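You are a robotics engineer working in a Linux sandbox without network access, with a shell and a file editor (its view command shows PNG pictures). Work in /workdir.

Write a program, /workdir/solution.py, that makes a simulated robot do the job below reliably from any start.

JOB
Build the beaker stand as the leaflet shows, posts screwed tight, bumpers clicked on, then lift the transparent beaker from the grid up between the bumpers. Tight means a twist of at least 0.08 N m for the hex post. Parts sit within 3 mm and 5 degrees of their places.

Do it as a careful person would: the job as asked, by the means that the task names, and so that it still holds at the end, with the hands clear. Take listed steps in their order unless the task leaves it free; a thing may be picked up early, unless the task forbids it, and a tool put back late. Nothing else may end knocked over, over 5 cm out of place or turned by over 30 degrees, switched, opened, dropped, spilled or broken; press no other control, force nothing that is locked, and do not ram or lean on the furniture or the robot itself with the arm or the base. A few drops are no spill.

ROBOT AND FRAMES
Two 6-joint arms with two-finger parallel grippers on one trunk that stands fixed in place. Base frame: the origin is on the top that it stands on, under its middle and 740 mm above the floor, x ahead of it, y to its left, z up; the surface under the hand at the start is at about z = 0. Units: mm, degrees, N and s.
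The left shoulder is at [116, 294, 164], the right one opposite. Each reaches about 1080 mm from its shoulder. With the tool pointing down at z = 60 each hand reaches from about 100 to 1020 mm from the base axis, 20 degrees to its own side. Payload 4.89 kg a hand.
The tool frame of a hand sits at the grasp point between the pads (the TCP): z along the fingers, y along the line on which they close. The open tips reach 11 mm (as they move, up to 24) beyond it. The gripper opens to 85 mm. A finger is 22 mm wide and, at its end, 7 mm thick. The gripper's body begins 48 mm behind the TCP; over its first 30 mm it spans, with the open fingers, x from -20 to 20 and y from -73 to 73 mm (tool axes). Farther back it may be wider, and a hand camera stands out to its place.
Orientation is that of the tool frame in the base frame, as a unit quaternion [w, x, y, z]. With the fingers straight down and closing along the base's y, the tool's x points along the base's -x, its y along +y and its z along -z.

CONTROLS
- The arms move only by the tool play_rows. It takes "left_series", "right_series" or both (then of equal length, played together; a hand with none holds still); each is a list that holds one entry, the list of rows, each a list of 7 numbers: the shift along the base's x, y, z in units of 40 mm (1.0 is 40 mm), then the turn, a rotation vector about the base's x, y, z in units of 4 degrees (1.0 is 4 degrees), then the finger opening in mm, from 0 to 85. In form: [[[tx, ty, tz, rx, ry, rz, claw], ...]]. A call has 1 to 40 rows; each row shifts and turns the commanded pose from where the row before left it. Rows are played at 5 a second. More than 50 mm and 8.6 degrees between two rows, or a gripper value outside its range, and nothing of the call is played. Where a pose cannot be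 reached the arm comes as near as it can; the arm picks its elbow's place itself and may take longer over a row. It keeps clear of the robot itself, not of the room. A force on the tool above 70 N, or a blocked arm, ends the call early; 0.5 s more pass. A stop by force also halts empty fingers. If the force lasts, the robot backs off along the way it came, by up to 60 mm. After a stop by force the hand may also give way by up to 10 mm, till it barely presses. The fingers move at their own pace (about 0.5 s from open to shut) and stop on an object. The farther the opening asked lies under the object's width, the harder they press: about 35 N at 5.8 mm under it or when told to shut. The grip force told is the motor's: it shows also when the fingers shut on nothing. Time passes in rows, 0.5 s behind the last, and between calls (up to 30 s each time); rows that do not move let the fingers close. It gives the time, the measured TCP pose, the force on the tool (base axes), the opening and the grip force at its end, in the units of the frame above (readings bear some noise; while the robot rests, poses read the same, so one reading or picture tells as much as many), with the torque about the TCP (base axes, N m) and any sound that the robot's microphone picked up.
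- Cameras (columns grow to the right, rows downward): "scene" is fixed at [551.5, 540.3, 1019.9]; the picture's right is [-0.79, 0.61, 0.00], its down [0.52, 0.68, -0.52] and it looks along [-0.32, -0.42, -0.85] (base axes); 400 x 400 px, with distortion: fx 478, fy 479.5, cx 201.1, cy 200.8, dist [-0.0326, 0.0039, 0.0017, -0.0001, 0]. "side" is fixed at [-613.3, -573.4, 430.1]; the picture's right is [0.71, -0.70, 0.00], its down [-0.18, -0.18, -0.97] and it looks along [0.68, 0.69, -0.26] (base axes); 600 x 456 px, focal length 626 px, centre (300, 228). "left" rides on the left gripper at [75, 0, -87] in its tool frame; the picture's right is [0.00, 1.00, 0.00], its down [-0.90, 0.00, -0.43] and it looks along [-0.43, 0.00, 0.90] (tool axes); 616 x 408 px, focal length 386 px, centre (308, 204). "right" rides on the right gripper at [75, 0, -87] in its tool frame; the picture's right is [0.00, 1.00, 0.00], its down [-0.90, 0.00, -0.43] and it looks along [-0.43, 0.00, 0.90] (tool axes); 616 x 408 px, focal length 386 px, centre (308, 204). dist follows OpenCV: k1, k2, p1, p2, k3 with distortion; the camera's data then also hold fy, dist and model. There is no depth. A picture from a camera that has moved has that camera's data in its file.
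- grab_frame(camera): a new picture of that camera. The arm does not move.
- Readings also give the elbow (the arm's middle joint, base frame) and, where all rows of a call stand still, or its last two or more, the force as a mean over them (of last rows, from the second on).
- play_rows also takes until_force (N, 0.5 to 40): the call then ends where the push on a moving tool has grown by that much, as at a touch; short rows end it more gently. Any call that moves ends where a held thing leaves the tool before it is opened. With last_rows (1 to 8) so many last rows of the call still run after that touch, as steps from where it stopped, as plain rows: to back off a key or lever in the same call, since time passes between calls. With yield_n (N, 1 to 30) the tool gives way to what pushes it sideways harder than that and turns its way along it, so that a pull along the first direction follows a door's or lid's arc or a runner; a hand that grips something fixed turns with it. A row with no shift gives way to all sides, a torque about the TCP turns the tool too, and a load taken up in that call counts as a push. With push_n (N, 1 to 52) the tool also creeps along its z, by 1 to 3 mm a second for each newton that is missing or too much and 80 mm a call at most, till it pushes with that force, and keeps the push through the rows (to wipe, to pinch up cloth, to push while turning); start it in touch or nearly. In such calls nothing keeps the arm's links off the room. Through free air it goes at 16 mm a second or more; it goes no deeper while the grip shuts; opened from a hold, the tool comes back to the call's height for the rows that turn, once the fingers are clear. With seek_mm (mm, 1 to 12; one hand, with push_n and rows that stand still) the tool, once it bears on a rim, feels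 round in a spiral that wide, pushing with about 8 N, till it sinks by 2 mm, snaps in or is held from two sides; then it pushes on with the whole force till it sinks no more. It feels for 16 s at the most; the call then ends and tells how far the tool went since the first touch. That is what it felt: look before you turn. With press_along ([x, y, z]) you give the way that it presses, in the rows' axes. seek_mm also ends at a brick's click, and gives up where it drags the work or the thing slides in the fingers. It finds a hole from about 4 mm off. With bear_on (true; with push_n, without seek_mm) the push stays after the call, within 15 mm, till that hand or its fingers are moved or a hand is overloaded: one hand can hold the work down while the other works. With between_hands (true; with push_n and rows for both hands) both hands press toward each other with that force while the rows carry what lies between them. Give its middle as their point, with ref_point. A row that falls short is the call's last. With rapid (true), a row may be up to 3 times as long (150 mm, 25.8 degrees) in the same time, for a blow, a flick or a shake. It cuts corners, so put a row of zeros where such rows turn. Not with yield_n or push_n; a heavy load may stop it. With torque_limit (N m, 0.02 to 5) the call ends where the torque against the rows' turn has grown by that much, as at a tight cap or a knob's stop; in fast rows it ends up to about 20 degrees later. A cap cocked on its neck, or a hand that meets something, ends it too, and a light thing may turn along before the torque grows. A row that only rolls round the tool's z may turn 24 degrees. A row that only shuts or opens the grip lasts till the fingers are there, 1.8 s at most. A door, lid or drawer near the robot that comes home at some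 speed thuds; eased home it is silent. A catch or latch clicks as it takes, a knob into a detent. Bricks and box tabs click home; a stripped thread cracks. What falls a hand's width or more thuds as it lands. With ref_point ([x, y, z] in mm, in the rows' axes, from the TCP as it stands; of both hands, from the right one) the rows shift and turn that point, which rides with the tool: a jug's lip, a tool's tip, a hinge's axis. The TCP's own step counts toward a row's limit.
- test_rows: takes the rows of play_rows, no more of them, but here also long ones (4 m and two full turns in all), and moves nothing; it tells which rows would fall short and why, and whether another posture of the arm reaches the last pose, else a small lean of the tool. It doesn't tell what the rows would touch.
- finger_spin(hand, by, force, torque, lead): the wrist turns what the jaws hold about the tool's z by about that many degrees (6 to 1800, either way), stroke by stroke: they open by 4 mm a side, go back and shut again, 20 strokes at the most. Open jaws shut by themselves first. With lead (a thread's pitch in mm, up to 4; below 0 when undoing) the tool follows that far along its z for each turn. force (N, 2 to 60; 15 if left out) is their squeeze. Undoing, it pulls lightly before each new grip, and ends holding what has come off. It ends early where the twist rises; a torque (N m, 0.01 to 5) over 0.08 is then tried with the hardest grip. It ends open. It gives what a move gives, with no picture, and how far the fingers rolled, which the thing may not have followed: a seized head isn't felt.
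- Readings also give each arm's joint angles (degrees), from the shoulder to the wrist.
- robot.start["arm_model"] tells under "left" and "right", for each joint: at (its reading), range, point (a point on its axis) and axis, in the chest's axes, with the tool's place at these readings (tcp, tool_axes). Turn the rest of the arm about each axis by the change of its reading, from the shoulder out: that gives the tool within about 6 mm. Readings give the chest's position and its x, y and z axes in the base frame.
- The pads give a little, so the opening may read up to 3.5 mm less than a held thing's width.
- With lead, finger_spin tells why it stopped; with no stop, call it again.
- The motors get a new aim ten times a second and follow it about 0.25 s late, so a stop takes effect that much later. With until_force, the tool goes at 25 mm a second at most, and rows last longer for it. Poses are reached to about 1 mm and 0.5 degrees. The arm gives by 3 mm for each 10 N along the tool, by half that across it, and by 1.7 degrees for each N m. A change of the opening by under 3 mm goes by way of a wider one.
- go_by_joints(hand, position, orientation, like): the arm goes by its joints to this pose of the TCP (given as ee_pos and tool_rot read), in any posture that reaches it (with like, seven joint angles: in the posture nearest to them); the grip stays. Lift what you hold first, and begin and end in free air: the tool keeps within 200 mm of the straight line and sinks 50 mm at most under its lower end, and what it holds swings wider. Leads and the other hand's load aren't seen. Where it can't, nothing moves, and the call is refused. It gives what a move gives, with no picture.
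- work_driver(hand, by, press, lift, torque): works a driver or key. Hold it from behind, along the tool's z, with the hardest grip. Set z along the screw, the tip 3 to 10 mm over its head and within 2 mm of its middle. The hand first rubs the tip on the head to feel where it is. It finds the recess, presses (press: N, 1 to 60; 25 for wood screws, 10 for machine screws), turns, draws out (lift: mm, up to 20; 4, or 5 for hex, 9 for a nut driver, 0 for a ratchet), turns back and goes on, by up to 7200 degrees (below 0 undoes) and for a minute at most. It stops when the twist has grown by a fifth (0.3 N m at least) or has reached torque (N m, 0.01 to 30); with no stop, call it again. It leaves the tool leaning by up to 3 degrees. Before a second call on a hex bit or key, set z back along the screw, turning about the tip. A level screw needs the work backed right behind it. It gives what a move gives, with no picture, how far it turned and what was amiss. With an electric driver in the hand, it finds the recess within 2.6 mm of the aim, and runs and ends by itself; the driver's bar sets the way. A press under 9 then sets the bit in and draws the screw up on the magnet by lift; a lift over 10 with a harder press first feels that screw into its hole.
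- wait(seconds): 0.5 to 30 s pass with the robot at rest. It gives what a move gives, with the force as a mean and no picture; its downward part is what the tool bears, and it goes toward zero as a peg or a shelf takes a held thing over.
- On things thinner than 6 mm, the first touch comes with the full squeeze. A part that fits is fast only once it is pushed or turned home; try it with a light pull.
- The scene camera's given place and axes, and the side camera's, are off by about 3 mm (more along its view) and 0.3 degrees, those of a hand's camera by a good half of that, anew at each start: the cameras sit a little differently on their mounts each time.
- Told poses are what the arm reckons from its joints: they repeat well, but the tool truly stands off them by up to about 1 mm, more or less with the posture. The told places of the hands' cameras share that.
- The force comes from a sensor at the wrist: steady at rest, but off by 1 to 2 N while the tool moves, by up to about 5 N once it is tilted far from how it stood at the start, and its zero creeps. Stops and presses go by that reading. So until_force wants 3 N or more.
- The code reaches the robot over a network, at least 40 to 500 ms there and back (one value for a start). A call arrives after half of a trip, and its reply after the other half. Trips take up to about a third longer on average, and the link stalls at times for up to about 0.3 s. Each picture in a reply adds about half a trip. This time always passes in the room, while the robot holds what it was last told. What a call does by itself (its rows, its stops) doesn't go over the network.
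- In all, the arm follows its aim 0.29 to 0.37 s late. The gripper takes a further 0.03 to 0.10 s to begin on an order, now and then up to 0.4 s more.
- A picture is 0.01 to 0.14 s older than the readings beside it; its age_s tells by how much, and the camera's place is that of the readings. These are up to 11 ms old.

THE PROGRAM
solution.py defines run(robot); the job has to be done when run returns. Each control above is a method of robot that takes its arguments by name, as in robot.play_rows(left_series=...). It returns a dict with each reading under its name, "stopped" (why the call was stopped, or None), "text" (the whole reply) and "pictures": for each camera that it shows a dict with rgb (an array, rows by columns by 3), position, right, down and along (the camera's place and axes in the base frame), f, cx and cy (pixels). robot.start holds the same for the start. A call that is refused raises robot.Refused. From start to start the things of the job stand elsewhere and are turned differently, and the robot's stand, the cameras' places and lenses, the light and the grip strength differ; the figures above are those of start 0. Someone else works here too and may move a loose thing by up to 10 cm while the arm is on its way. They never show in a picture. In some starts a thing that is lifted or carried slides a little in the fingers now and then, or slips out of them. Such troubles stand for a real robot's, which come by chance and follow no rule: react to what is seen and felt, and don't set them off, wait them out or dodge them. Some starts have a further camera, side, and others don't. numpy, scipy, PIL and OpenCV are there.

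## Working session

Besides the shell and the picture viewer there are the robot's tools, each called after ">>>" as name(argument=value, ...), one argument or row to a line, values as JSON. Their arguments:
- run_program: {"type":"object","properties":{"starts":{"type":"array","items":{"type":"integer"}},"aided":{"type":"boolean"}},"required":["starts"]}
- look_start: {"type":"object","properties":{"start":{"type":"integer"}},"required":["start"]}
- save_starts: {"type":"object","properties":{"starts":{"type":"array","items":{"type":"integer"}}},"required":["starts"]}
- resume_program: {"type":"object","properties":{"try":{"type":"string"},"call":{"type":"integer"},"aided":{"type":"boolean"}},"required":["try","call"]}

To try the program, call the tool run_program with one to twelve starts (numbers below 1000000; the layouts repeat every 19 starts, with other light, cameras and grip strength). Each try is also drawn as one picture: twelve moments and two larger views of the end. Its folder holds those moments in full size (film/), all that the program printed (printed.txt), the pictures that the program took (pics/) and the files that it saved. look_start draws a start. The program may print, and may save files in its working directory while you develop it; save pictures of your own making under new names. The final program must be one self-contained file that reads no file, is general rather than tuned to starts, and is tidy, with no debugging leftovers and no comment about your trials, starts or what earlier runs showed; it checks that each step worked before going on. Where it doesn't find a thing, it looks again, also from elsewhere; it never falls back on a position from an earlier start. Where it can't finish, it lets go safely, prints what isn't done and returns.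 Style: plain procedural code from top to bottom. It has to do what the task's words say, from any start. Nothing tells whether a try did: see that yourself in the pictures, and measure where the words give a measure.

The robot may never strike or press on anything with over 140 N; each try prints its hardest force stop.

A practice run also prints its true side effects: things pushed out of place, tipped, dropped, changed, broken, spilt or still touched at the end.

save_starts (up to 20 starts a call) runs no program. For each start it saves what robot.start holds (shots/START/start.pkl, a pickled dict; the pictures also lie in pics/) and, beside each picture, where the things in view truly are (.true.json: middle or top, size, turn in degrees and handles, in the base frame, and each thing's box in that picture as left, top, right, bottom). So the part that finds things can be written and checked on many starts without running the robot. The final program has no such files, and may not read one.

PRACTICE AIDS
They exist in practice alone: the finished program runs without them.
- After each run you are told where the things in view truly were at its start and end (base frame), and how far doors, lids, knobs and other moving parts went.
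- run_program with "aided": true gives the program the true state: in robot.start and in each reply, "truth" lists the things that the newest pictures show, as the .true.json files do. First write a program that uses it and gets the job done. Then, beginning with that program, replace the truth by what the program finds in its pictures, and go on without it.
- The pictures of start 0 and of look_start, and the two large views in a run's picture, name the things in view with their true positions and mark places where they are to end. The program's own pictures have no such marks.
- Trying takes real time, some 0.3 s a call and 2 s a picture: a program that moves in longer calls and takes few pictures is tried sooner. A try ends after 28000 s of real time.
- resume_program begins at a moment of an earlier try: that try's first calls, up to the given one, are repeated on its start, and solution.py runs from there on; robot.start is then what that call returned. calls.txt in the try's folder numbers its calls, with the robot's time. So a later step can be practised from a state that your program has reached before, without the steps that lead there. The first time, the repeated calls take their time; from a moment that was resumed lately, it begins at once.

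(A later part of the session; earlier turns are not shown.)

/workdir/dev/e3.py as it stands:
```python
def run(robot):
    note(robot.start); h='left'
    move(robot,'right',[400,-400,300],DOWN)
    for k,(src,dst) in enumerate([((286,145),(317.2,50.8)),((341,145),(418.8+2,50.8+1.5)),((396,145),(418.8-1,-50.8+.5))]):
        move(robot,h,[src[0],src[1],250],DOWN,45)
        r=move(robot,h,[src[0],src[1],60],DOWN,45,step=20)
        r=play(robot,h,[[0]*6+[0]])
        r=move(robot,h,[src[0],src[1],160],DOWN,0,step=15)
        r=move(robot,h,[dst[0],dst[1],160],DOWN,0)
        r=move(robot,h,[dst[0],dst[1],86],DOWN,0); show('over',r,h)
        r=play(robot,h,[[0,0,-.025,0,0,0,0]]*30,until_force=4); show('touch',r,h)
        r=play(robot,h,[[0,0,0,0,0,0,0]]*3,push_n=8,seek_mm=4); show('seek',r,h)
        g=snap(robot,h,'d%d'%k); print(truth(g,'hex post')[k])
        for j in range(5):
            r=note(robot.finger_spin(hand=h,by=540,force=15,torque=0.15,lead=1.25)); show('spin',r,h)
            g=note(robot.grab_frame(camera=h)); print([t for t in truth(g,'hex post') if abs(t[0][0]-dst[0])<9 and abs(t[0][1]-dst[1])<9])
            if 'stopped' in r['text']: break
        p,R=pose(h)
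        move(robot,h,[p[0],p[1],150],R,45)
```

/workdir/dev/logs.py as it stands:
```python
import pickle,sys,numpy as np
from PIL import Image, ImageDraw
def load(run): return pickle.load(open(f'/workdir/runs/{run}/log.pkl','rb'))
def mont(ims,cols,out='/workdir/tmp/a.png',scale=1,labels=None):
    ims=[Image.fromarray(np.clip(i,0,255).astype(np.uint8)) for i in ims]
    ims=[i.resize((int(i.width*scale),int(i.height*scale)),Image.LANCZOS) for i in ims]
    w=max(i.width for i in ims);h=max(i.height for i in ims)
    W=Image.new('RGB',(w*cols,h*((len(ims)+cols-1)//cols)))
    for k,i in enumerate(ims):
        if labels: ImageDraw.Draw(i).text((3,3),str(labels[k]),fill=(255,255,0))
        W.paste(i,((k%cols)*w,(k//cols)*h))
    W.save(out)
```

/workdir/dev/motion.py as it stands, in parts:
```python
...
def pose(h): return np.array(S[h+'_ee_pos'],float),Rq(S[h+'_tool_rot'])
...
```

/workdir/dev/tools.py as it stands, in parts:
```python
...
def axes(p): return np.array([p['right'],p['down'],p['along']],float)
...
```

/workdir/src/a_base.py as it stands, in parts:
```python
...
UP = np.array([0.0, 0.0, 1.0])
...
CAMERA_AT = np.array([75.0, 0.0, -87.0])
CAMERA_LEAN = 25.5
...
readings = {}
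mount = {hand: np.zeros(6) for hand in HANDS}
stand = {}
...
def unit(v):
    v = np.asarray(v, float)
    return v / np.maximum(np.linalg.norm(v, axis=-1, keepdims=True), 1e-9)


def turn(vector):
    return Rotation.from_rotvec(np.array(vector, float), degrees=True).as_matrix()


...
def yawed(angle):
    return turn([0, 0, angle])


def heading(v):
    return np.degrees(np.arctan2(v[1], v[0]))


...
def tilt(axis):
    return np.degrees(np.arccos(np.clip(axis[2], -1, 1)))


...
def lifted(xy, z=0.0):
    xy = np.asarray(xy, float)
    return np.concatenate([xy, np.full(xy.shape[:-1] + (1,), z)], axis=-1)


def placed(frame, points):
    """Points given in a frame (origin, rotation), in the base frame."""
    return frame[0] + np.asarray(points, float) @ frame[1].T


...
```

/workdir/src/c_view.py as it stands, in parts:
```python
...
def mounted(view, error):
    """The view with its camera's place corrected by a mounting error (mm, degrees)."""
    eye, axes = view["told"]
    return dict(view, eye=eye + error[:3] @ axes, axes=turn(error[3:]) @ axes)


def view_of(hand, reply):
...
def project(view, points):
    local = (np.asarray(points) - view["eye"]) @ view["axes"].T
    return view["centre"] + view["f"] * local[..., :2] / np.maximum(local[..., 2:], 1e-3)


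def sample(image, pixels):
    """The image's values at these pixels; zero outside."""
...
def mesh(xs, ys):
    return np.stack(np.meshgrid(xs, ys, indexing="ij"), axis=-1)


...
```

View /workdir/tmp/a.png

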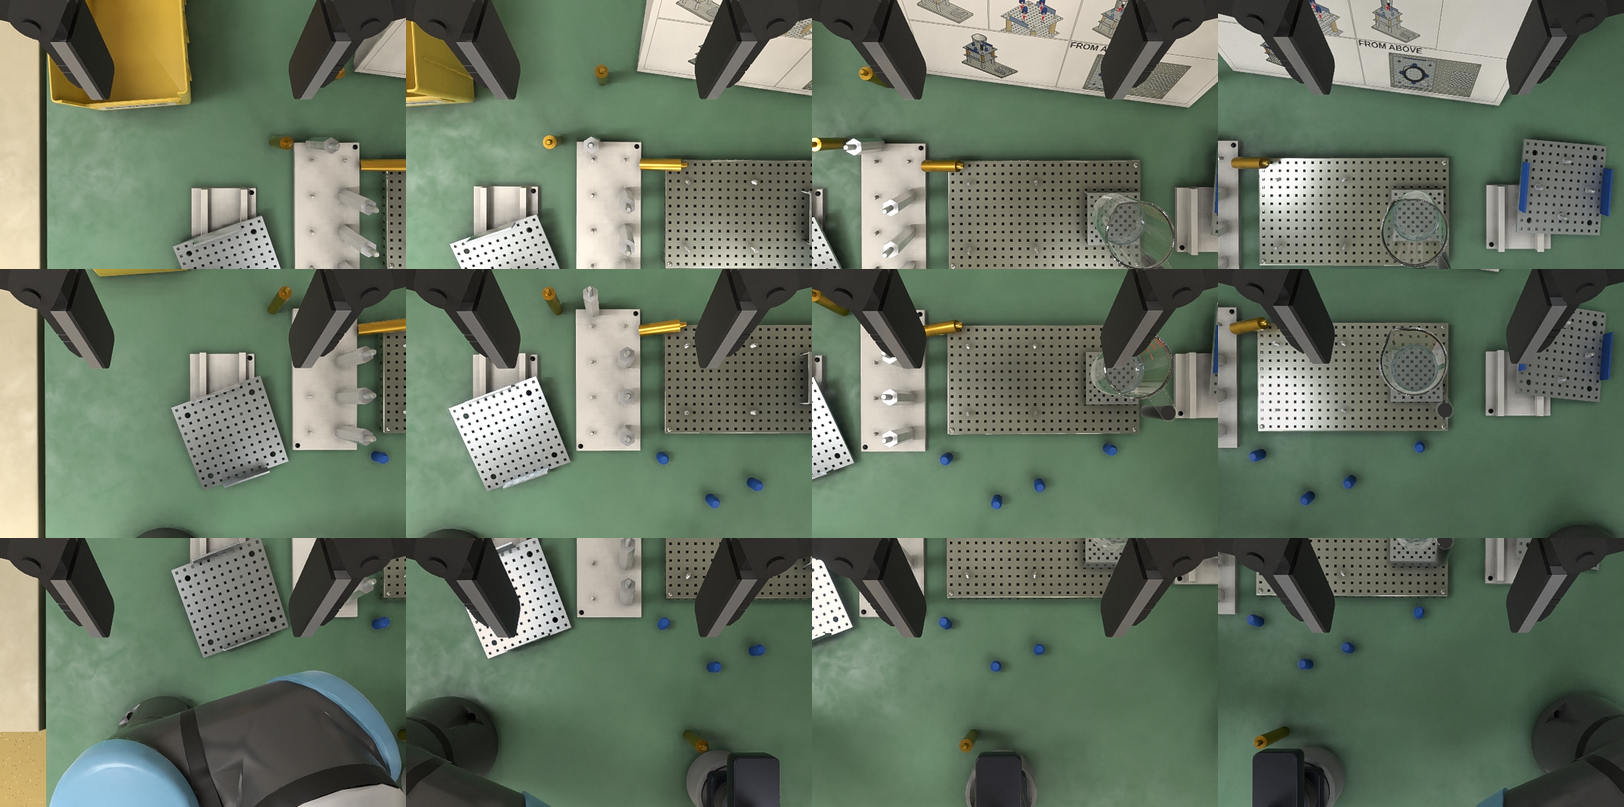

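```bash
cd /workdir
cat > src/d_outline.py <<'E'


# ---------------------------------------------------------------- outlines

def tip_reach(opening):
    """How far the finger tips reach beyond the TCP."""
    return np.sqrt(57.15 ** 2 - (opening / 2 - 4.9) ** 2) - 32


def finger_sections(opening):
    """Cross-sections of one finger from its tip back: z, half width in x, least and most y."""
    tip, inner = tip_reach(opening), opening / 2
    outer = 62 + opening * 11 / 85
    return [(tip, 11, inner, inner + 7), (tip - 17, 11, inner, inner + 9),
            (tip - 37, 14, inner, inner + 23), (tip - 48, 16, inner + 1, inner + 33),
            (-48, 20, 6 + inner / 2, outer - 4), (-78, 20, 0, outer)]


def unhidden(view, opening):
    """1 where the fingers leave the camera's view free."""
    mask = np.ones(view["rgb"].shape[:2], np.uint8)
    in_tool = dict(view, eye=CAMERA_AT, axes=(turn([0, -CAMERA_LEAN, 0]) @ yawed(90)).T)
    in_tool = mounted(dict(in_tool, told=(in_tool["eye"], in_tool["axes"])), mount[view["hand"]])
    sections = finger_sections(opening)
    for side in (-1, 1):
        for pair in zip(sections, sections[1:]):
            corners = [(x, side * y, z) for z, half, *ys in pair for x in (-half, half) for y in ys]
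            pixels = np.round(project(in_tool, corners)).astype(np.int32)
            cv2.fillConvexPoly(mask, cv2.convexHull(pixels), 0)
    return cv2.erode(mask, np.ones((5, 5), np.uint8), borderValue=0).astype(np.float32)


def with_edges(view, opening):
    """Adds the edge directions (as doubled angles, sharp and spread out) and the colour maps."""
    logs = np.log(cv2.GaussianBlur(view["rgb"], (0, 0), 0.8) + 12)
    dx, dy = (cv2.Sobel(logs, -1, k, 1 - k, scale=0.125) for k in (1, 0))
    doubled = np.dstack([(dx * dx - dy * dy).mean(axis=2), 2 * (dx * dy).mean(axis=2)])
    energy = (dx * dx + dy * dy).mean(axis=2)
    floor = max(0.008 ** 2, 6 * np.percentile(energy, 30))
    edges = doubled / (floor + cv2.dilate(energy, np.ones((3, 3), np.uint8)))[..., None]
    edges *= (energy / (cv2.dilate(energy, np.ones((3, 3), np.uint8)) + 1e-12))[..., None] ** 0.5
    free = unhidden(view, opening)
    red, green, blue = np.moveaxis(logs, 2, 0)
    table = np.clip((green - (red + blue) / 2 - 0.13) / 0.08, 0, 1) * np.clip((green - red - 0.08) / 0.08, 0, 1)
    brass = np.clip(((red + green) / 2 - blue - 0.3) / 0.2, 0, 1) * np.clip((red - green + 0.25) / 0.1, 0, 1)
    navy = np.clip((blue - red - 0.35) / 0.2, 0, 1) * np.clip((blue - green - 0.12) / 0.15, 0, 1)
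    steel = (1 - table) * (1 - brass) * (1 - navy)
    view.update(sharp=np.dstack([edges, free]), table=table,
                soft=np.dstack([2 * cv2.GaussianBlur(edges, (0, 0), 1.5), free]),
                colours=dict(steel=np.dstack([steel * free, free]), brass=np.dstack([brass * free, free]),
                             navy=np.dstack([navy * free, free])))
    return view


def pieces(start, end, normals, size=5.0):
    """An edge cut into short pieces: middle, extent and the normals of its two faces."""
    start, end = np.array(start, float), np.array(end, float)
    count = max(1, round(np.linalg.norm(end - start) / size))
    return [[start + (end - start) * (k + 0.5) / count, (end - start) / count, *normals]
            for k in range(count)]


def round_outline(profile):
    """Edges of a turned body, given as (height, radius), for an eye on its x side."""
    edges, slopes = [], [(-1.0, 0.0)]
    for (h0, r0), (h1, r1) in zip(profile, profile[1:]):
        slopes.append(unit([r0 - r1, h1 - h0]))
        if h1 > h0:
            for side in (-1, 1):
                edges += pieces((0, side * r0, h0), (0, side * r1, h1), [(1, 0, 0)] * 2)
    slopes.append((1.0, 0.0))
    for (height, radius), below, above in zip(profile, slopes, slopes[1:]):
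        if below[0] > above[0] + 0.1 or (height > 0 and below[0] == -1):
            continue
        count = max(8, round(radius * 1.5))
        for angle in (np.arange(count) + 0.5) * 360 / count:
            out, along = yawed(angle).T[:2]
            edges.append([radius * out + height * UP, along * radius * 2 * np.pi / count,
                          below[0] * UP + below[1] * out, above[0] * UP + above[1] * out])
    return np.array(edges)


def hexagon_outline(flats, height):
    edges = []
    for angle in range(0, 360, 60):
        face, next_face = yawed(angle)[:, 0], yawed(angle + 60)[:, 0]
        first, second = (yawed(angle + k)[:, 0] * flats / np.sqrt(3) for k in (-30, 30))
        edges += pieces(first, second, [face, -UP])
        edges += pieces(first + height * UP, second + height * UP, [face, UP])
        edges += pieces(second, second + height * UP, [face, next_face])
    return np.array(edges)


KINDS = {
    "hex post": dict(colour="steel", width=19.0, radius=10.2, body=60.0, length=76.0,
                     rough=round_outline([(0, 10.2), (60, 10.2), (60, 4), (73, 4), (76, 2.8)]),
                     round=round_outline([(60, 4), (73, 4), (76, 2.8)]),
                     facets=hexagon_outline(19.0, 60.0)),
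    "spacer": dict(colour="brass", width=18.0, radius=9.0, body=60.0, length=69.0,
                   round=round_outline([(0, 9), (60, 9), (60, 4), (65, 4), (69, 2.2)])),
    "bumper": dict(colour="navy", width=17.0, radius=8.5, body=16.0, length=21.0,
                   round=round_outline([(0, 8.5), (16, 8.5), (21, 5.2)])),
}


def edge_sums(view, edges, origins, rots, layer):
    """For each pose of the edges: how much of them the picture bears out, and how much shows."""
    origins = ((origins - view["eye"]) @ view["axes"].T).astype(np.float32)
    rots = (view["axes"] @ rots).astype(np.float32)
    middle, extent, first, second = (np.moveaxis(rots @ edges[:, k].T.astype(np.float32), 1, 0)
                                     for k in range(4))
    middle += origins.T[..., None]
    facing = ((first * middle).sum(axis=0) < 0) | ((second * middle).sum(axis=0) < 0)
    depth = np.maximum(middle[2], 1)
    x, y = middle[:2] / depth
    dx, dy = extent[0] - x * extent[2], extent[1] - y * extent[2]
    square = dx * dx + dy * dy + 1e-9
    seen = sample(view[layer], np.stack([x, y], axis=-1) * view["f"] + view["centre"])
    weight = np.sqrt(square) * facing * seen[..., 2]
    agreement = ((dy * dy - dx * dx) * seen[..., 0] - 2 * dx * dy * seen[..., 1]) / square
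    return (agreement * weight).sum(axis=1), weight.sum(axis=1)


def outline_sums(view, kind, origins, rots, layer):
    shape = KINDS[kind]
    axis = rots[:, :, 2]
    across = unit(np.cross(axis, view["eye"] - origins) + 1e-6)
    facing = np.stack([np.cross(across, axis), across, axis], axis=2)
    if layer == "soft" and "rough" in shape:
        return edge_sums(view, shape["rough"], origins, facing, layer)
    sums = edge_sums(view, shape["round"], origins, facing, layer)
    if "facets" in shape:
        return np.add(sums, edge_sums(view, shape["facets"], origins, rots, layer))
    return sums


def shown(view, points):
    """Whether the points lie in the picture and clear of the fingers."""
    return sample(view["sharp"], project(view, points))[..., 2] > 0.5


def outline_match(views, kind, origins, rots, layer="sharp"):
    """The share of the part's outline that the views bear out, for each pose."""
    total = np.zeros((2, len(origins)))
    middles = origins + rots[:, :, 2] * KINDS[kind]["length"] / 2
    for view in views:
        some = shown(view, middles) | shown(view, origins)
        if some.any():
            total[:, some] += outline_sums(view, kind, origins[some], rots[some], layer)
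    return total[0] / (total[1] + 1.5 * KINDS[kind]["length"])


def colour_match(views, kind, origins, axes):
    """The share of the part's axis that shows in its colour, for each pose."""
    shape = KINDS[kind]
    points = origins[:, None] + axes[:, None] * shape["body"] * np.array([0.2, 0.55, 0.9])[:, None]
    total = sum(sample(view["colours"][shape["colour"]], project(view, points)).sum(axis=1)
                for view in views)
    return total[:, 0] / (total[:, 1] + 0.5)


def best_pose(score, frame, spread, pivot=0.0, rounds=10, count=150):
    """Climbs to the best scoring frame nearby by random search. The spread is a matrix whose
    rows are typical changes: a shift in mm and a turn in degrees about a point on the z axis."""
    chance = np.random.default_rng(0)
    middle, scatter = np.zeros(len(spread)), np.eye(len(spread))
    best = middle
    for _ in range(rounds):
        tries = middle + chance.standard_normal((count, len(spread))) @ scatter
        tries[0] = best
        change = tries @ spread
        rots = Rotation.from_rotvec(change[:, 3:], degrees=True).as_matrix() @ frame[1]
        origins = frame[0] + change[:, :3] + pivot * (frame[1][:, 2] - rots[:, :, 2])
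        scores = score(origins, rots)
        order = np.argsort(-scores)
        elite, best = tries[order[:count // 8]], tries[order[0]]
        spreading = 0.7 * np.atleast_2d(np.cov(elite.T)) + 0.3 * scatter.T @ scatter
        middle, scatter = elite.mean(axis=0), np.linalg.cholesky(spreading).T
    return (origins[order[0]], rots[order[0]]), scores[order[0]]
E
cat > dev/viz.py <<'E'
import numpy as np, cv2
def overlay(C,view,kind,frame,size=45,out=300,draw=True):
    mid=frame[0]+frame[1][:,2]*C.KINDS[kind]['length']/2
    c=C.project(view,mid); d=(mid-view['eye'])@view['axes'][2]
    half=size*view['f']/d; s=out/(2*half)
    M=np.array([[s,0,out/2-s*c[0]],[0,s,out/2-s*c[1]]])
    im=cv2.warpAffine(view['rgb'],M,(out,out),flags=cv2.INTER_CUBIC).clip(0,255).astype(np.uint8)
    if not draw: return im
    ax=frame[1][:,2]; ac=C.unit(np.cross(ax,view['eye']-frame[0])+1e-6); F=np.stack([np.cross(ac,ax),ac,ax],1)
    sh=C.KINDS[kind]
    for E,R in [(sh['round'],F)]+([(sh['facets'],frame[1])] if 'facets' in sh else []):
        P=frame[0]+E[:,0]@R.T
        vis=(((E[:,2]@R.T)*(P-view['eye'])).sum(1)<0)|(((E[:,3]@R.T)*(P-view['eye'])).sum(1)<0)
        for p in C.project(view,P[vis]):
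            q=M@[p[0],p[1],1]; cv2.circle(im,(int(q[0]*16),int(q[1]*16)),16,(255,0,0),-1,cv2.LINE_AA,4)
    return im
E
cat src/a_base.py src/b_motion.py src/c_view.py src/d_outline.py > dev/core.py
python3 - <<'E'
import sys; sys.path.insert(0,'dev')
import core as C,pickle,time
from core import *
from logs import *
from viz import *
np.set_printoptions(precision=2,suppress=True)
D=load('007_start1'); mount.update(D['mount'])
def V(run,nm,h,o=85):
    d=pickle.load(open(f'runs/{run}/{nm}.pkl','rb')); return with_edges(view_of(h,{'pictures':{h:d['pic']}}),o)
ims=[]
for kind,p,vs in [('hex post',[285,45,6],[('rack','left'),('rack2','left')]),('hex post',[340,45,6],[('rack','left'),('rack2','left')]),('bumper',[261,-19,0],[('rack2','left'),('bump','right'),('base','right')]),('bumper',[257,-193,0],[('beaker2','right'),('beaker3','right'),('base','right')]),('spacer',[517,90,0],[('pdeck2','left')])]:
    vs=[V('004_start1',n,h) for n,h in vs]
    if kind=='spacer': vs=[V('003_start1','leaf7','right'),V('003_start1','leaf0','right')]
    t=time.time()
    f,s=best_pose(lambda o,r:outline_match(vs,kind,o,r),(np.array(p,float),yawed(90)),np.diag([1,1,1,0,0,3])[[0,1,2,5]])
    print(kind,f[0],heading(f[1][:,0]),s,time.time()-t)
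    ims+=[overlay(C,v,kind,f,22 if kind=='bumper' else 42,330) for v in vs[:2]]
v=V('004_start1','rack2','left'); a=v['rgb']*(.5+.5*v['sharp'][...,2:])
v=V('005_start11','c0','left',19); b=v['rgb']*(1-.5*v['sharp'][...,2:])*1.5
mont(ims,5,'tmp/a.png'); 
A=Image.open('tmp/a.png'); W=Image.new('RGB',(A.width,A.height+408)); W.paste(A,(0,0)); W.paste(Image.fromarray(a.astype(np.uint8)),(0,A.height)); W.paste(Image.fromarray(b.clip(0,255).astype(np.uint8)),(620,A.height))
W.paste(Image.fromarray((np.hypot(v['sharp'][...,0],v['sharp'][...,1])*255).astype(np.uint8)[:,100:510]),(1240,A.height)); W.save('tmp/a.png')
E
```

```text
hex post [285.38  44.48   5.16] 91.0662341748482 0.3456470040792066 0.018099308013916016
hex post [340.56  44.51   5.11] 89.81420205251769 0.3571242951864122 0.0178678035736084
bumper [260.71 -19.09   1.64] 96.97474775817976 0.44591195806918665 0.013807296752929688
bumper [ 257.03 -191.93    0.09] 93.42598793353103 0.48959567461433695 0.01372671127319336
spacer [518.03  93.07  -1.49] 91.03612091896639 0.38740390435659816 0.011732339859008789
```

View /workdir/tmp/a.png

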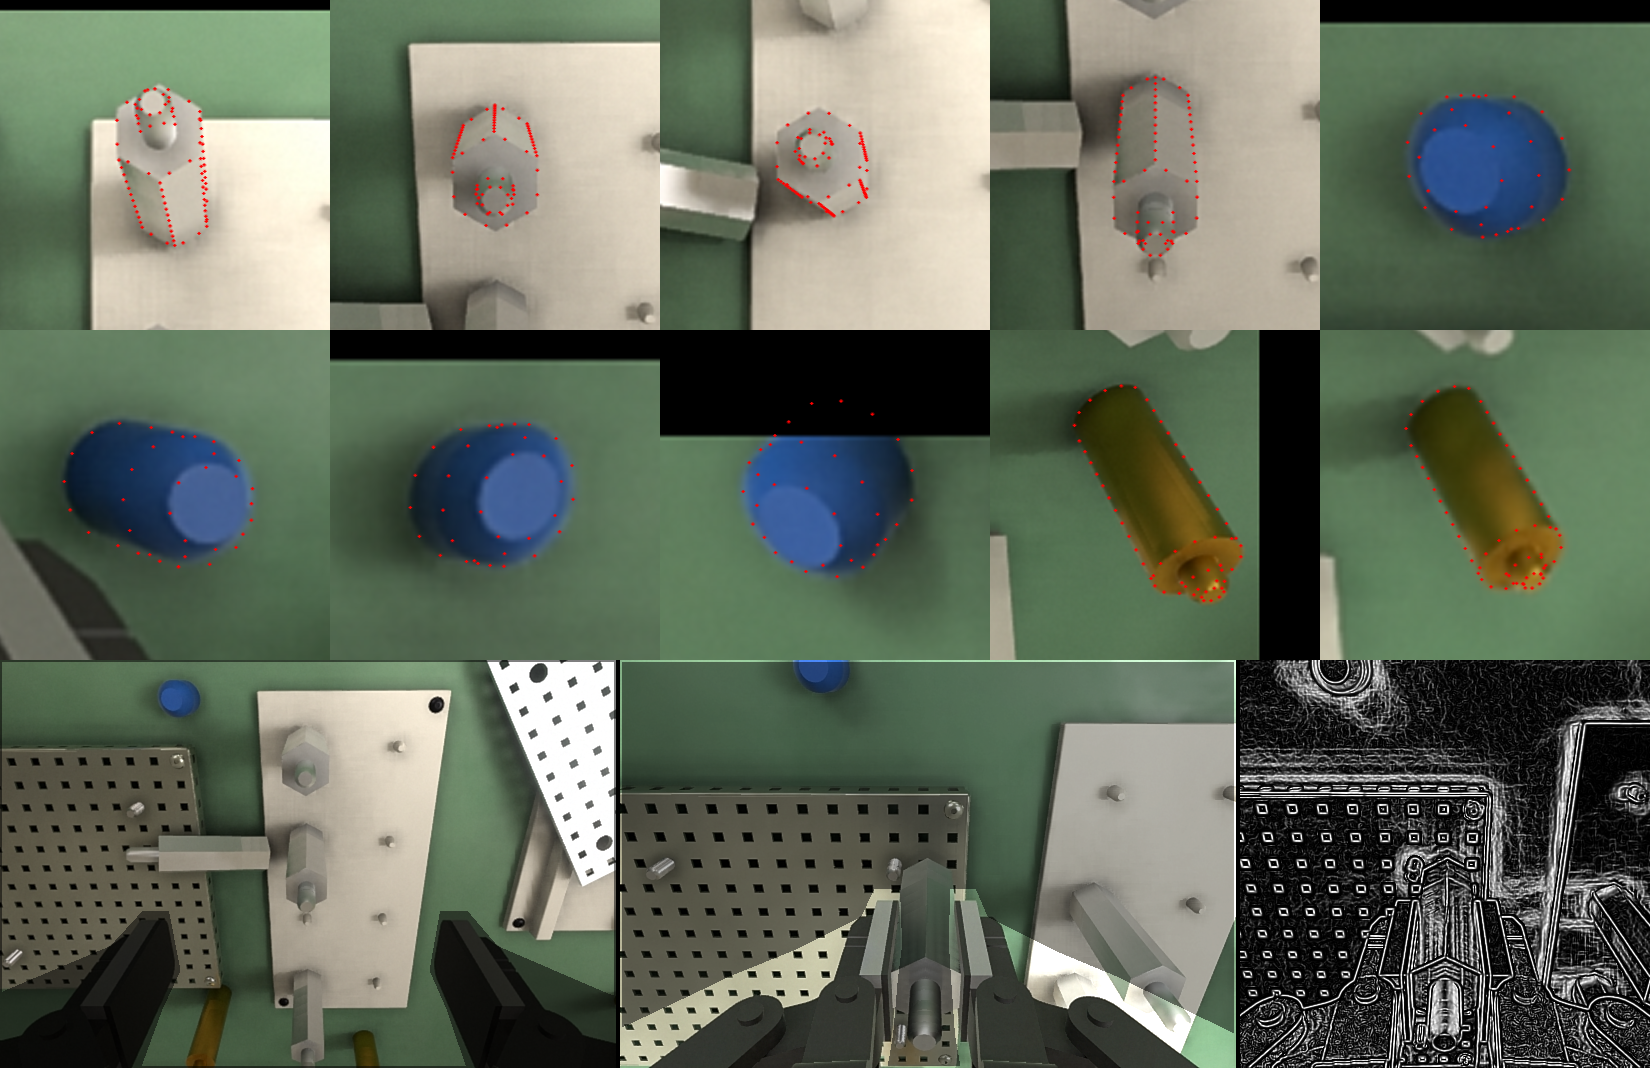

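```bash
cd /workdir; cat > src/e_parts.py <<'E'


# ---------------------------------------------------- finding the small parts

def middle_of(part):
    return placed(part["frame"], UP * KINDS[part["kind"]]["length"] / 2)


def is_upright(part):
    return tilt(part["frame"][1][:, 2]) < 12


def along_axes(axes):
    """Rotations whose z lies along these axes and whose y is level."""
    level = unit(np.cross(UP, axes) + [0, 1e-6, 0])
    return np.stack([np.cross(level, axes), level, axes], axis=-1)


def upright_guesses(views, kind, spots, floors):
    origins = np.vstack([lifted(spots, z) for z in floors])
    origins = origins[colour_match(views, kind, origins, UP[None]) > 0.5]
    return origins, np.tile(np.eye(3), (len(origins), 1, 1))


def tumbled_guesses(views, kind, spots, floors):
    """Poses of a short part on its side or head wherever its colour shows."""
    shape = KINDS[kind]
    middles = np.vstack([lifted(spots, z + shape["radius"]) for z in floors])
    middles = middles[colour_match(views, kind, middles, 0 * UP[None]) > 0.8]
    axes = np.array([yawed(angle)[:, 0] for angle in range(0, 360, 20)] + [-UP])
    origins = middles[:, None] - axes * shape["length"] / 2
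    return origins.reshape(-1, 3), np.tile(along_axes(axes), (len(middles), 1, 1))


def lying_guesses(views, kind, spots, floors):
    """Poses of a post that lies or leans beside a straight line in a picture."""
    shape, area = KINDS[kind], cKDTree(spots)
    heights = [(z + 9, z + 9) for z in floors] + [(12, 20), (20, 12), (12, 28), (28, 12)]
    origins, axes = [np.zeros((0, 3))], [np.zeros((0, 3))]
    for view in views:
        grey = (view["rgb"][..., 0] ** 0.7 * 5).astype(np.uint8)
        lines = cv2.createLineSegmentDetector().detect(grey)[0]
        if lines is None:
            continue
        pixels = lines.reshape(-1, 2, 2)
        rays = lifted((pixels - view["centre"]) / view["f"], 1.0) @ view["axes"]
        for zs in heights:
            ends = view["eye"] + rays * ((zs - view["eye"][2]) / np.minimum(rays[..., 2], -0.1))[..., None]
            length = np.linalg.norm(ends[:, 1] - ends[:, 0], axis=1)
            ends = ends[(length > 25) & (length < 75) & (area.query(ends.mean(axis=1)[:, :2])[0] < 15)]
            middle, axis = ends.mean(axis=1), unit(ends[:, 1] - ends[:, 0])
            across = unit(np.cross(axis, middle - view["eye"]))
            for side, slide, sense in mesh3((-1, 1), (-12, -6, 0, 6, 12), (-1, 1)):
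                origins.append(middle + side * shape["radius"] * across
                               + axis * (slide - sense * shape["body"] / 2))
                axes.append(sense * axis)
    origins, axes = np.vstack(origins), np.vstack(axes)
    good = (colour_match(views, kind, origins, axes) > 0.5) & (np.abs(axes[:, 2]) < 0.5)
    return origins[good], along_axes(axes[good])


def mesh3(*ranges):
    return np.stack(np.meshgrid(*ranges, indexing="ij"), axis=-1).reshape(-1, len(ranges))


def refined(views, kind, frame, reach=2.0):
    """The part whose outline fits the views best near this frame, with its score."""
    shape, axis = KINDS[kind], frame[1][:, 2]
    spread = np.hstack([np.eye(3) * reach, np.zeros((3, 3))])
    if abs(axis[2]) < 0.98:
        spread = np.vstack([spread, np.hstack([np.zeros((2, 3)), frame[1].T[:2] * 2 * reach])])
    pivot = shape["length"] / 2
    frame, _ = best_pose(lambda o, r: outline_match(views, kind, o, r, "soft"), frame, spread, pivot, 6, 100)
    spread = spread * 0.6 / reach
    if "facets" in shape:
        rots = np.array([frame[1] @ yawed(angle) for angle in range(0, 60, 3)])
        frame = frame[0], rots[np.argmax(outline_match(views, kind, np.tile(frame[0], (20, 1)), rots))]
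        spread = np.vstack([spread, [0, 0, 0, *(4 * frame[1][:, 2])]])
    frame, score = best_pose(lambda o, r: outline_match(views, kind, o, r), frame, spread, pivot)
    colour = colour_match(views, kind, frame[0][None], frame[1][None, :, 2])[0]
    return dict(kind=kind, frame=frame, score=score * min(1.0, colour / 0.6))


def best_of(views, kind, guesses, count):
    """The parts that the most promising of the guessed poses lead to."""
    origins, rots = guesses
    scores = np.concatenate([np.zeros(0)] + [
        outline_match(views, kind, origins[k:k + 4000], rots[k:k + 4000], "soft")
        for k in range(0, len(origins), 4000)])
    middles = origins + rots[:, :, 2] * KINDS[kind]["length"] / 2
    parts = []
    while len(parts) < count and (scores > 0.1).any():
        k = np.argmax(scores)
        parts.append(refined(views, kind, (origins[k], rots[k])))
        scores[(np.linalg.norm(middles - middles[k], axis=1) < 14) & (rots[:, :, 2] @ rots[k, :, 2] > 0.5)] = 0
    return parts


def axis_points(part, count=7):
    return placed(part["frame"], np.linspace(0.1, 0.9, count)[:, None] * UP * KINDS[part["kind"]]["length"])


def distinct(parts):
    """The best of those parts that take up the same room, best first."""
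    kept = []
    for part in sorted(parts, key=lambda part: -part["score"]):
        if all(cKDTree(axis_points(other)).query(axis_points(part))[0].min() > 14 for other in kept):
            kept.append(part)
    return kept


def find_parts(views, kind, spots, floors, count):
    fallen = tumbled_guesses if kind == "bumper" else lying_guesses
    return distinct(best_of(views, kind, upright_guesses(views, kind, spots, floors), count)
                    + best_of(views, kind, fallen(views, kind, spots, floors), 2 * count))
E
cat src/a_base.py src/b_motion.py src/c_view.py src/d_outline.py src/e_parts.py > dev/core.py
cat > dev/evalfind.py <<'E'
import sys; sys.path.insert(0,'/workdir/dev')
import core as C,pickle,time
from core import *
from logs import *
np.set_printoptions(precision=1,suppress=True)
NAME={'hex post':'hex post','spacer':'brass spacer','bumper':'guide bumper'}
for run in sys.argv[1:]:
    D=load(run); mount.update(D['mount']); stand.update(D['stand'])
    vs=[with_edges(view_of(h,r),85) for tag,h,r in D['log'] if tag=='survey']
    T={(t['name'],tuple(t['centre'])):t for tag,h,r in D['log'] for t in r['truth']}
    c=stand['left'][0]
    spots=mesh(np.arange(30,c[0]+260,2.5),np.arange(c[1]-480,c[1]+520,2.5)).reshape(-1,2)
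    for kind in KINDS:
        t=time.process_time()
        P=find_parts(vs,kind,spots,(0,6,12.7),8)
        s='';n=0
        for p in P[:7]:
            m=middle_of(p); d=[(np.linalg.norm(m-k[1]),t) for k,t in T.items() if k[0]==NAME[kind]]
            e,tt=min(d,key=lambda x:x[0])
            s+=' %.2f'%p['score']+('' if is_upright(p) else 'L')+('[e%.1f%s]'%(e,'' if abs(tt['tilt']-tilt(p['frame'][1][:,2]))<8 else ' TILT') if e<8 else str(m.round().astype(int)))
        print(run,kind,'%.0fs'%(time.process_time()-t),s)
E
time python3 dev/evalfind.py 007_start{0,1,6,9,13,15,18}
```

```text
007_start0 hex post 6s  0.34L[248 339   6] 0.31L[ 241 -240    7] 0.30[e0.8] 0.29L[ 270 -222   18] 0.28[e0.6] 0.28[e0.6] 0.27[e0.3]
007_start0 spacer 3s  0.40[e0.8] 0.40[e1.1] 0.32[e1.0] 0.29L[441 465  22] 0.28[e1.3] 0.23L[512 444   5] 0.18L[427 532   9]
007_start0 bumper 3s  0.47L[e4.5 TILT] 0.45[e0.4] 0.41[e0.7] 0.33[e1.0]
007_start1 hex post 6s  0.39L[383 261   8] 0.39L[e0.9] 0.38L[ 351 -373    5] 0.33[e1.2] 0.31L[374 261  23] 0.31L[370 276  11] 0.31[e1.5]
007_start1 spacer 3s  0.46[e0.6] 0.41[e1.3] 0.39[e1.1] 0.39[e2.5] 0.32L[540 366  15] 0.28L[540 333  28] 0.13L[573 275  22]
007_start1 bumper 3s  0.45[e0.4] 0.44[e1.1] 0.44L[e6.8 TILT] 0.44L[e5.9 TILT]
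007_start6 hex post 6s  0.40L[374 250   6] 0.40L[358 311   6] 0.37L[370 234  14] 0.36L[ 329 -403    5] 0.36L[ 346 -342    8] 0.34L[ 352 -326   11] 0.31[e1.2]
007_start6 spacer 3s  0.43L[e1.1] 0.36[e1.1] 0.35[e1.2] 0.30[e1.3] 0.28L[544 364  12]
007_start6 bumper 3s  0.41[e1.0] 0.38[e0.8] 0.38[e1.1] 0.37[e0.8]
007_start9 hex post 7s  0.46L[ 246 -448    7] 0.38[e1.5] 0.36[e0.9] 0.32[e0.8] 0.32[e1.4] 0.27L[ 246 -390    9] 0.27L[ 242 -465   19]
007_start9 spacer 3s  0.46[e1.5] 0.45[e1.2] 0.43[e1.2] 0.38[e0.4] 0.27L[440 324  22] 0.20L[511 294   4] 0.15L[440 367  12]
007_start9 bumper 3s  0.47[e0.8] 0.46[e1.1] 0.39[e1.2] 0.34[e0.7]
007_start13 hex post 7s  0.42L[ 347 -275   11] 0.40L[384 360   4] 0.39L[ 338 -291    4] 0.37[e1.0] 0.35[e1.1] 0.31[e1.3] 0.31[e1.0]
007_start13 spacer 3s  0.39[e1.1] 0.38L[e0.8] 0.37[e0.6] 0.29[e0.5] 0.21L[539 434  19] 0.17L[556 415  14]
007_start13 bumper 4s  0.48[e1.2] 0.47[e1.0] 0.47L[e6.5 TILT] 0.45L[e6.4 TILT]
007_start15 hex post 6s  0.35L[ 350 -324    5] 0.35L[ 367 -339   25] 0.31L[   5 -543   11] 0.26[e1.4] 0.26L[ 16 449  26] 0.25L[426 235   3] 0.24[e2.6]
007_start15 spacer 3s  0.41[e1.5] 0.41[e1.5] 0.40[e1.2] 0.37[e1.2] 0.25L[540 413  21] 0.21L[544 422  10] 0.15L[557 364  14]
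007_start15 bumper 3s  0.46[e1.4] 0.45[e1.8] 0.45L[e6.8 TILT] 0.43[e1.2]
007_start18 hex post 6s  0.54L[e1.3] 0.39L[ 352 -324   10] 0.36[e0.8] 0.36L[ 345 -339    7] 0.33[e1.3] 0.32[e1.0] 0.32L[  20 -527   21]
007_start18 spacer 3s  0.46[e0.7] 0.45[e0.8] 0.44[e1.1] 0.41[e1.0] 0.32L[541 398  16] 0.29L[541 422   5] 0.26L[542 368  29]
007_start18 bumper 4s  0.48[e0.5] 0.48L[e4.9 TILT] 0.46[e0.7] 0.44L[e4.9 TILT]
real	1m26.020s
user	1m28.275s
sys	0m1.913s
```

```bash
cd /workdir; python3 - <<'E'
import re
s=open('src/d_outline.py').read()
a=s.index('def pieces('); b=s.index('def shown(')
s=s[:a]+'''def pieces(start, end, normals, section):
    """An edge cut into short pieces: middle, extent, the normals of its two faces and the
    section of the outline that it counts for."""
    start, end = np.array(start, float), np.array(end, float)
    count = max(1, round(np.linalg.norm(end - start) / 5))
    return [[start + (end - start) * (k + 0.5) / count, (end - start) / count, *normals, (section, 0, 0)]
            for k in range(count)]


def round_outline(profile):
    """Edges of a turned body, given as (height, radius, section), for an eye on its x side."""
    edges, slopes = [], [(-1.0, 0.0)]
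    for (h0, r0, _), (h1, r1, section) in zip(profile, profile[1:]):
        slopes.append(unit([r0 - r1, h1 - h0]))
        if h1 > h0:
            for side in (-1, 1):
                edges += pieces((0, side * r0, h0), (0, side * r1, h1), [(1, 0, 0)] * 2,
                                SIDES if h0 == 0 else section)
    slopes.append((1.0, 0.0))
    for (height, radius, section), below, above in zip(profile, slopes, slopes[1:]):
        if below[0] > above[0] + 0.1 or (height > 0 and below[0] == -1):
            continue
        count, smooth = max(8, round(radius * 1.8)), np.dot(below, above) > 0.75
        for angle in (np.arange(count) + 0.5) * 360 / count:
            out, along = yawed(angle).T[:2]
            edges.append([radius * out + height * UP, along * radius * 2 * np.pi / count,
                          below[0] * UP + below[1] * out, above[0] * UP + above[1] * out,
                          (section, smooth, 0)])
    return np.array(edges)


def hexagon_outline(flats, height):
    edges = []
    for angle in range(0, 360, 60):
        face, next_face = yawed(angle)[:, 0], yawed(angle + 60)[:, 0]
        first, second = (yawed(angle + k)[:, 0] * flats / np.sqrt(3) for k in (-30, 30))
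        edges += pieces(first, second, [face, -UP], FOOT)
        edges += pieces(first + height * UP, second + height * UP, [face, UP], SHOULDER)
        edges += pieces(second, second + height * UP, [face, next_face], SIDES)
    return np.array(edges)


SIDES, FOOT, SHOULDER, TIP = range(4)
STUD = [(60, 4, TIP), (73, 4, TIP), (76, 2.8, TIP)]
KINDS = {
    "hex post": dict(colour="steel", width=19.0, radius=10.2, body=60.0, length=76.0,
                     rough=round_outline([(0, 10.2, FOOT), (60, 10.2, SHOULDER)] + STUD),
                     round=round_outline(STUD), facets=hexagon_outline(19.0, 60.0)),
    "spacer": dict(colour="brass", width=18.0, radius=9.0, body=60.0, length=69.0,
                   round=round_outline([(0, 9, FOOT), (60, 9, SHOULDER), (60, 4, TIP), (65, 4, TIP),
                                        (69, 2.2, TIP)])),
    "bumper": dict(colour="navy", width=17.0, radius=8.5, body=16.0, length=21.0,
                   round=round_outline([(0, 8.5, FOOT), (16, 8.5, SHOULDER), (21, 5.2, TIP)])),
}


def edge_sums(view, edges, origins, rots, layer):
    """For each pose and section of the edges: how much the picture bears out, and how much shows."""
    origins = ((origins - view["eye"]) @ view["axes"].T).astype(np.float32)
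    rots = (view["axes"] @ rots).astype(np.float32)
    middle, extent, first, second = (np.moveaxis(rots @ edges[:, k].T.astype(np.float32), 1, 0)
                                     for k in range(4))
    middle += origins.T[..., None]
    first, second = (first * middle).sum(axis=0) < 0, (second * middle).sum(axis=0) < 0
    facing = np.where(edges[:, 4, 1] > 0, first ^ second, first | second)
    depth = np.maximum(middle[2], 1)
    x, y = middle[:2] / depth
    dx, dy = extent[0] - x * extent[2], extent[1] - y * extent[2]
    square = dx * dx + dy * dy + 1e-9
    seen = sample(view[layer], np.stack([x, y], axis=-1) * view["f"] + view["centre"])
    weight = np.sqrt(square) * facing * seen[..., 2]
    agreement = ((dy * dy - dx * dx) * seen[..., 0] - 2 * dx * dy * seen[..., 1]) / square
    sections = (edges[:, 4, :1] == np.arange(4)).astype(np.float32)
    return np.array([(agreement * weight) @ sections, weight @ sections])


def outline_sums(view, kind, origins, rots, layer):
    shape = KINDS[kind]
    axis = rots[:, :, 2]
    across = unit(np.cross(axis, view["eye"] - origins) + 1e-6)
    facing = np.stack([np.cross(across, axis), across, axis], axis=2)
    if layer == "soft" and "rough" in shape:
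        return edge_sums(view, shape["rough"], origins, facing, layer)
    sums = edge_sums(view, shape["round"], origins, facing, layer)
    if "facets" in shape:
        sums += edge_sums(view, shape["facets"], origins, rots, layer)
    return sums


'''+s[b:]
a=s.index('def outline_match('); b=s.index('def colour_match(')
s=s[:a]+'''def outline_match(views, kind, origins, rots, layer="sharp"):
    """How well the views bear out all sections of the part's outline, for each pose."""
    total = np.zeros((2, len(origins), 4))
    middles = origins + rots[:, :, 2] * KINDS[kind]["length"] / 2
    for view in views:
        some = shown(view, middles) | shown(view, origins)
        if some.any():
            total[:, some] += outline_sums(view, kind, origins[some], rots[some], layer)
    overall = total[0].sum(axis=1) / (total[1].sum(axis=1) + KINDS[kind]["length"])
    shares = (total[0] + 6 * overall[:, None]) / (total[1] + 12)
    return np.exp(np.log(np.maximum(shares, -0.05) + 0.1).mean(axis=1)) - 0.1


'''+s[b:]
open('src/d_outline.py','w').write(s)
E
cat > build.sh <<'E'
#!/bin/bash
cd /workdir; cat src/[a-y]_*.py > dev/core.py
E
chmod +x build.sh; ./build.sh
python3 - <<'E'
import sys; sys.path.insert(0,'dev')
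import core as C,pickle,time
from core import *
from logs import *
from scipy.optimize import minimize
np.set_printoptions(precision=2,suppress=True)
NAME={'hex post':'hex post','spacer':'brass spacer','bumper':'guide bumper'}
sets={k:[] for k in KINDS}
for run in ['007_start1','007_start13','007_start15','007_start18','007_start9']:
    D=load(run); mount.update(D['mount'])
    vs=[with_edges(view_of(h,r),85) for tag,h,r in D['log'] if tag=='cal']
    T={(t['name'],tuple(t['centre'])):t for tag,h,r in D['log'] for t in r['truth']}
    for k in KINDS:
        for key,t in T.items():
            if key[0]==NAME[k] and t['tilt']==0:
                o=np.array([*key[1][:2],t['foot_top_z'][0]])
                u=[v for v in vs if shown(v,o[None])[0] and shown(v,o[None]+[0,0,KINDS[k]['length']])[0]]
                if len(u)>=4: sets[k].append((u,o))
def total(k):
    s=[]
    for u,o in sets[k][:8]:
        f,sc=best_pose(lambda a,b:outline_match(u,k,a,b),(o,np.eye(3)),np.eye(6)[:3]*.7,0,4,48); s.append((sc,f[0][2]-o[2]))
    return np.mean(s,0)
def tune(k,mk,x,steps):
    x=np.array(x,float)
    for it in range(2):
        for i in range(len(x)):
            res=[]
            for d in (-2,-1,0,1,2):
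                y=x.copy(); y[i]+=d*steps[i]; KINDS[k]['round']=round_outline(mk(y)); res.append(total(k))
            j=np.argmax([r[0] for r in res]); x[i]+=(j-2)*steps[i]
        print(k,x,res[j],flush=True)
print({k:len(v) for k,v in sets.items()})
tune('bumper',lambda y:[(0,y[0],FOOT),(y[1],y[0],SHOULDER),(y[2],y[3],TIP)],[8.5,16,21,5.2],[.2,1,.5,.25])
tune('spacer',lambda y:[(0,9,FOOT),(y[3],9,SHOULDER),(y[3],y[0],TIP),(y[1],y[0],TIP),(69,y[2],TIP)],[4,65,2.2,60],[.25,1,.3,.5])
E
```

```text
{'hex post': 0, 'spacer': 2, 'bumper': 19}
bumper [ 8.1 17.  21.5  5.2] [ 0.52 -0.62]
bumper [ 8.1 17.  21.5  5.2] [ 0.52 -0.62]
spacer [ 4.25 65.    2.2  60.  ] [ 0.37 -0.7 ]
spacer [ 4.25 65.    2.2  60.  ] [ 0.37 -0.7 ]
```

```bash
cd /workdir; sed -i 's/\[(0, 8.5, FOOT), (16, 8.5, SHOULDER), (21, 5.2, TIP)\]/[(0, 8.2, FOOT), (16.5, 8.2, SHOULDER), (21, 5.2, TIP)]/; s/width=17.0, radius=8.5, body=16.0/width=16.5, radius=8.2, body=16.5/' src/d_outline.py; ./build.sh; (python3 dev/evalfind.py 007_start{0,1,6,9} > tmp/o1 &  python3 dev/evalfind.py 007_start{13,15,18} > tmp/o2; wait); cat tmp/o1 tmp/o2
```

```text
007_start0 hex post 9s  0.29[e0.8] 0.27[e0.9] 0.27[e0.2] 0.25[e1.0] 0.16L[242 339  15] 0.16L[ 245 -226    7] 0.14[468  67  35]
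007_start0 spacer 3s  0.41[e0.8] 0.37[e1.1] 0.32[e0.9] 0.30[e1.4] 0.17L[500 429  31] 0.16L[511 444   7] 0.15L[439 534  19]
007_start0 bumper 3s  0.56[e0.7] 0.53[e0.5] 0.50[e0.8] 0.41[e0.9]
007_start1 hex post 9s  0.33L[e0.8] 0.33[e1.4] 0.32[e1.2] 0.30[e1.2] 0.21L[ 24 407  14] 0.20L[376 262   7] 0.18L[ 40 425  14]
007_start1 spacer 3s  0.43[e0.8] 0.40[e0.8] 0.40[e1.1] 0.39[e1.2] 0.25L[578 388   8] 0.23L[538 371  19] 0.20L[543 315  15]
007_start1 bumper 4s  0.53[e0.2] 0.52[e0.7] 0.51[e1.0] 0.51[e1.2]
007_start6 hex post 9s  0.31[e1.2] 0.30[e1.2] 0.29[e1.2] 0.28[e1.1] 0.20[123 436  39] 0.20L[ 57 500  23] 0.18L[ 536 -182   12]
007_start6 spacer 3s  0.37[e1.0] 0.33[e1.5] 0.31L[e1.9] 0.30[e1.3] 0.18L[544 364  12] 0.18L[538 470  28] 0.16L[555 381  25]
007_start6 bumper 4s  0.47[e1.0] 0.43[e1.0] 0.42[e0.9] 0.42[e0.8]
007_start9 hex post 10s  0.35[e0.9] 0.34[e1.3] 0.33[e1.2] 0.32[e0.8] 0.23L[300 217   8] 0.22L[ 247 -451   -3] 0.21L[414 425  18]
007_start9 spacer 3s  0.45[e1.5] 0.43[e1.1] 0.43[e1.2] 0.40[e0.7] 0.16L[510 295  10] 0.15L[462 317  14] 0.12L[440 320  19]
007_start9 bumper 4s  0.55[e1.1] 0.54[e0.8] 0.47[e1.3] 0.38[e1.5]
007_start13 hex post 9s  0.36[e1.1] 0.35[e1.1] 0.33[e1.5] 0.32[e1.0] 0.19L[ 567 -165   25] 0.18L[122 457  17] 0.18L[ 377 -290   13]
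007_start13 spacer 3s  0.40[e0.7] 0.39[e3.1] 0.37[e1.3] 0.36L[e0.9] 0.19L[568 484  17] 0.17[534 515  43] 0.17L[554 409  22]
007_start13 bumper 4s  0.57[e1.3] 0.55[e1.2] 0.54[e1.4] 0.51[e1.0]
007_start15 hex post 8s  0.28[e1.5] 0.27[e1.8] 0.26[e1.2] 0.25L[  14 -539    7] 0.25L[ 569 -198   23] 0.22L[469 132   8] 0.18[  54 -503   50]
007_start15 spacer 3s  0.45[e1.5] 0.43[e1.7] 0.41[e1.2] 0.36[e1.3] 0.19L[549 460  20] 0.19L[572 338  10] 0.17L[542 423  16]
007_start15 bumper 4s  0.54[e1.9] 0.52[e1.8] 0.52[e1.9] 0.52[e1.4]
007_start18 hex post 9s  0.42L[e1.6] 0.35[e0.8] 0.34[e0.9] 0.33[e1.2] 0.27L[ 58 498  22] 0.26L[ 50 422  34] 0.21L[315 268   5]
007_start18 spacer 3s  0.47[e0.9] 0.46[e0.7] 0.45[e1.1] 0.44[e0.9] 0.25L[579 439   2] 0.22L[539 399  26] 0.21L[568 442  17]
007_start18 bumper 4s  0.57[e0.7] 0.56[e0.9] 0.52[e0.8] 0.52[e0.7]
```

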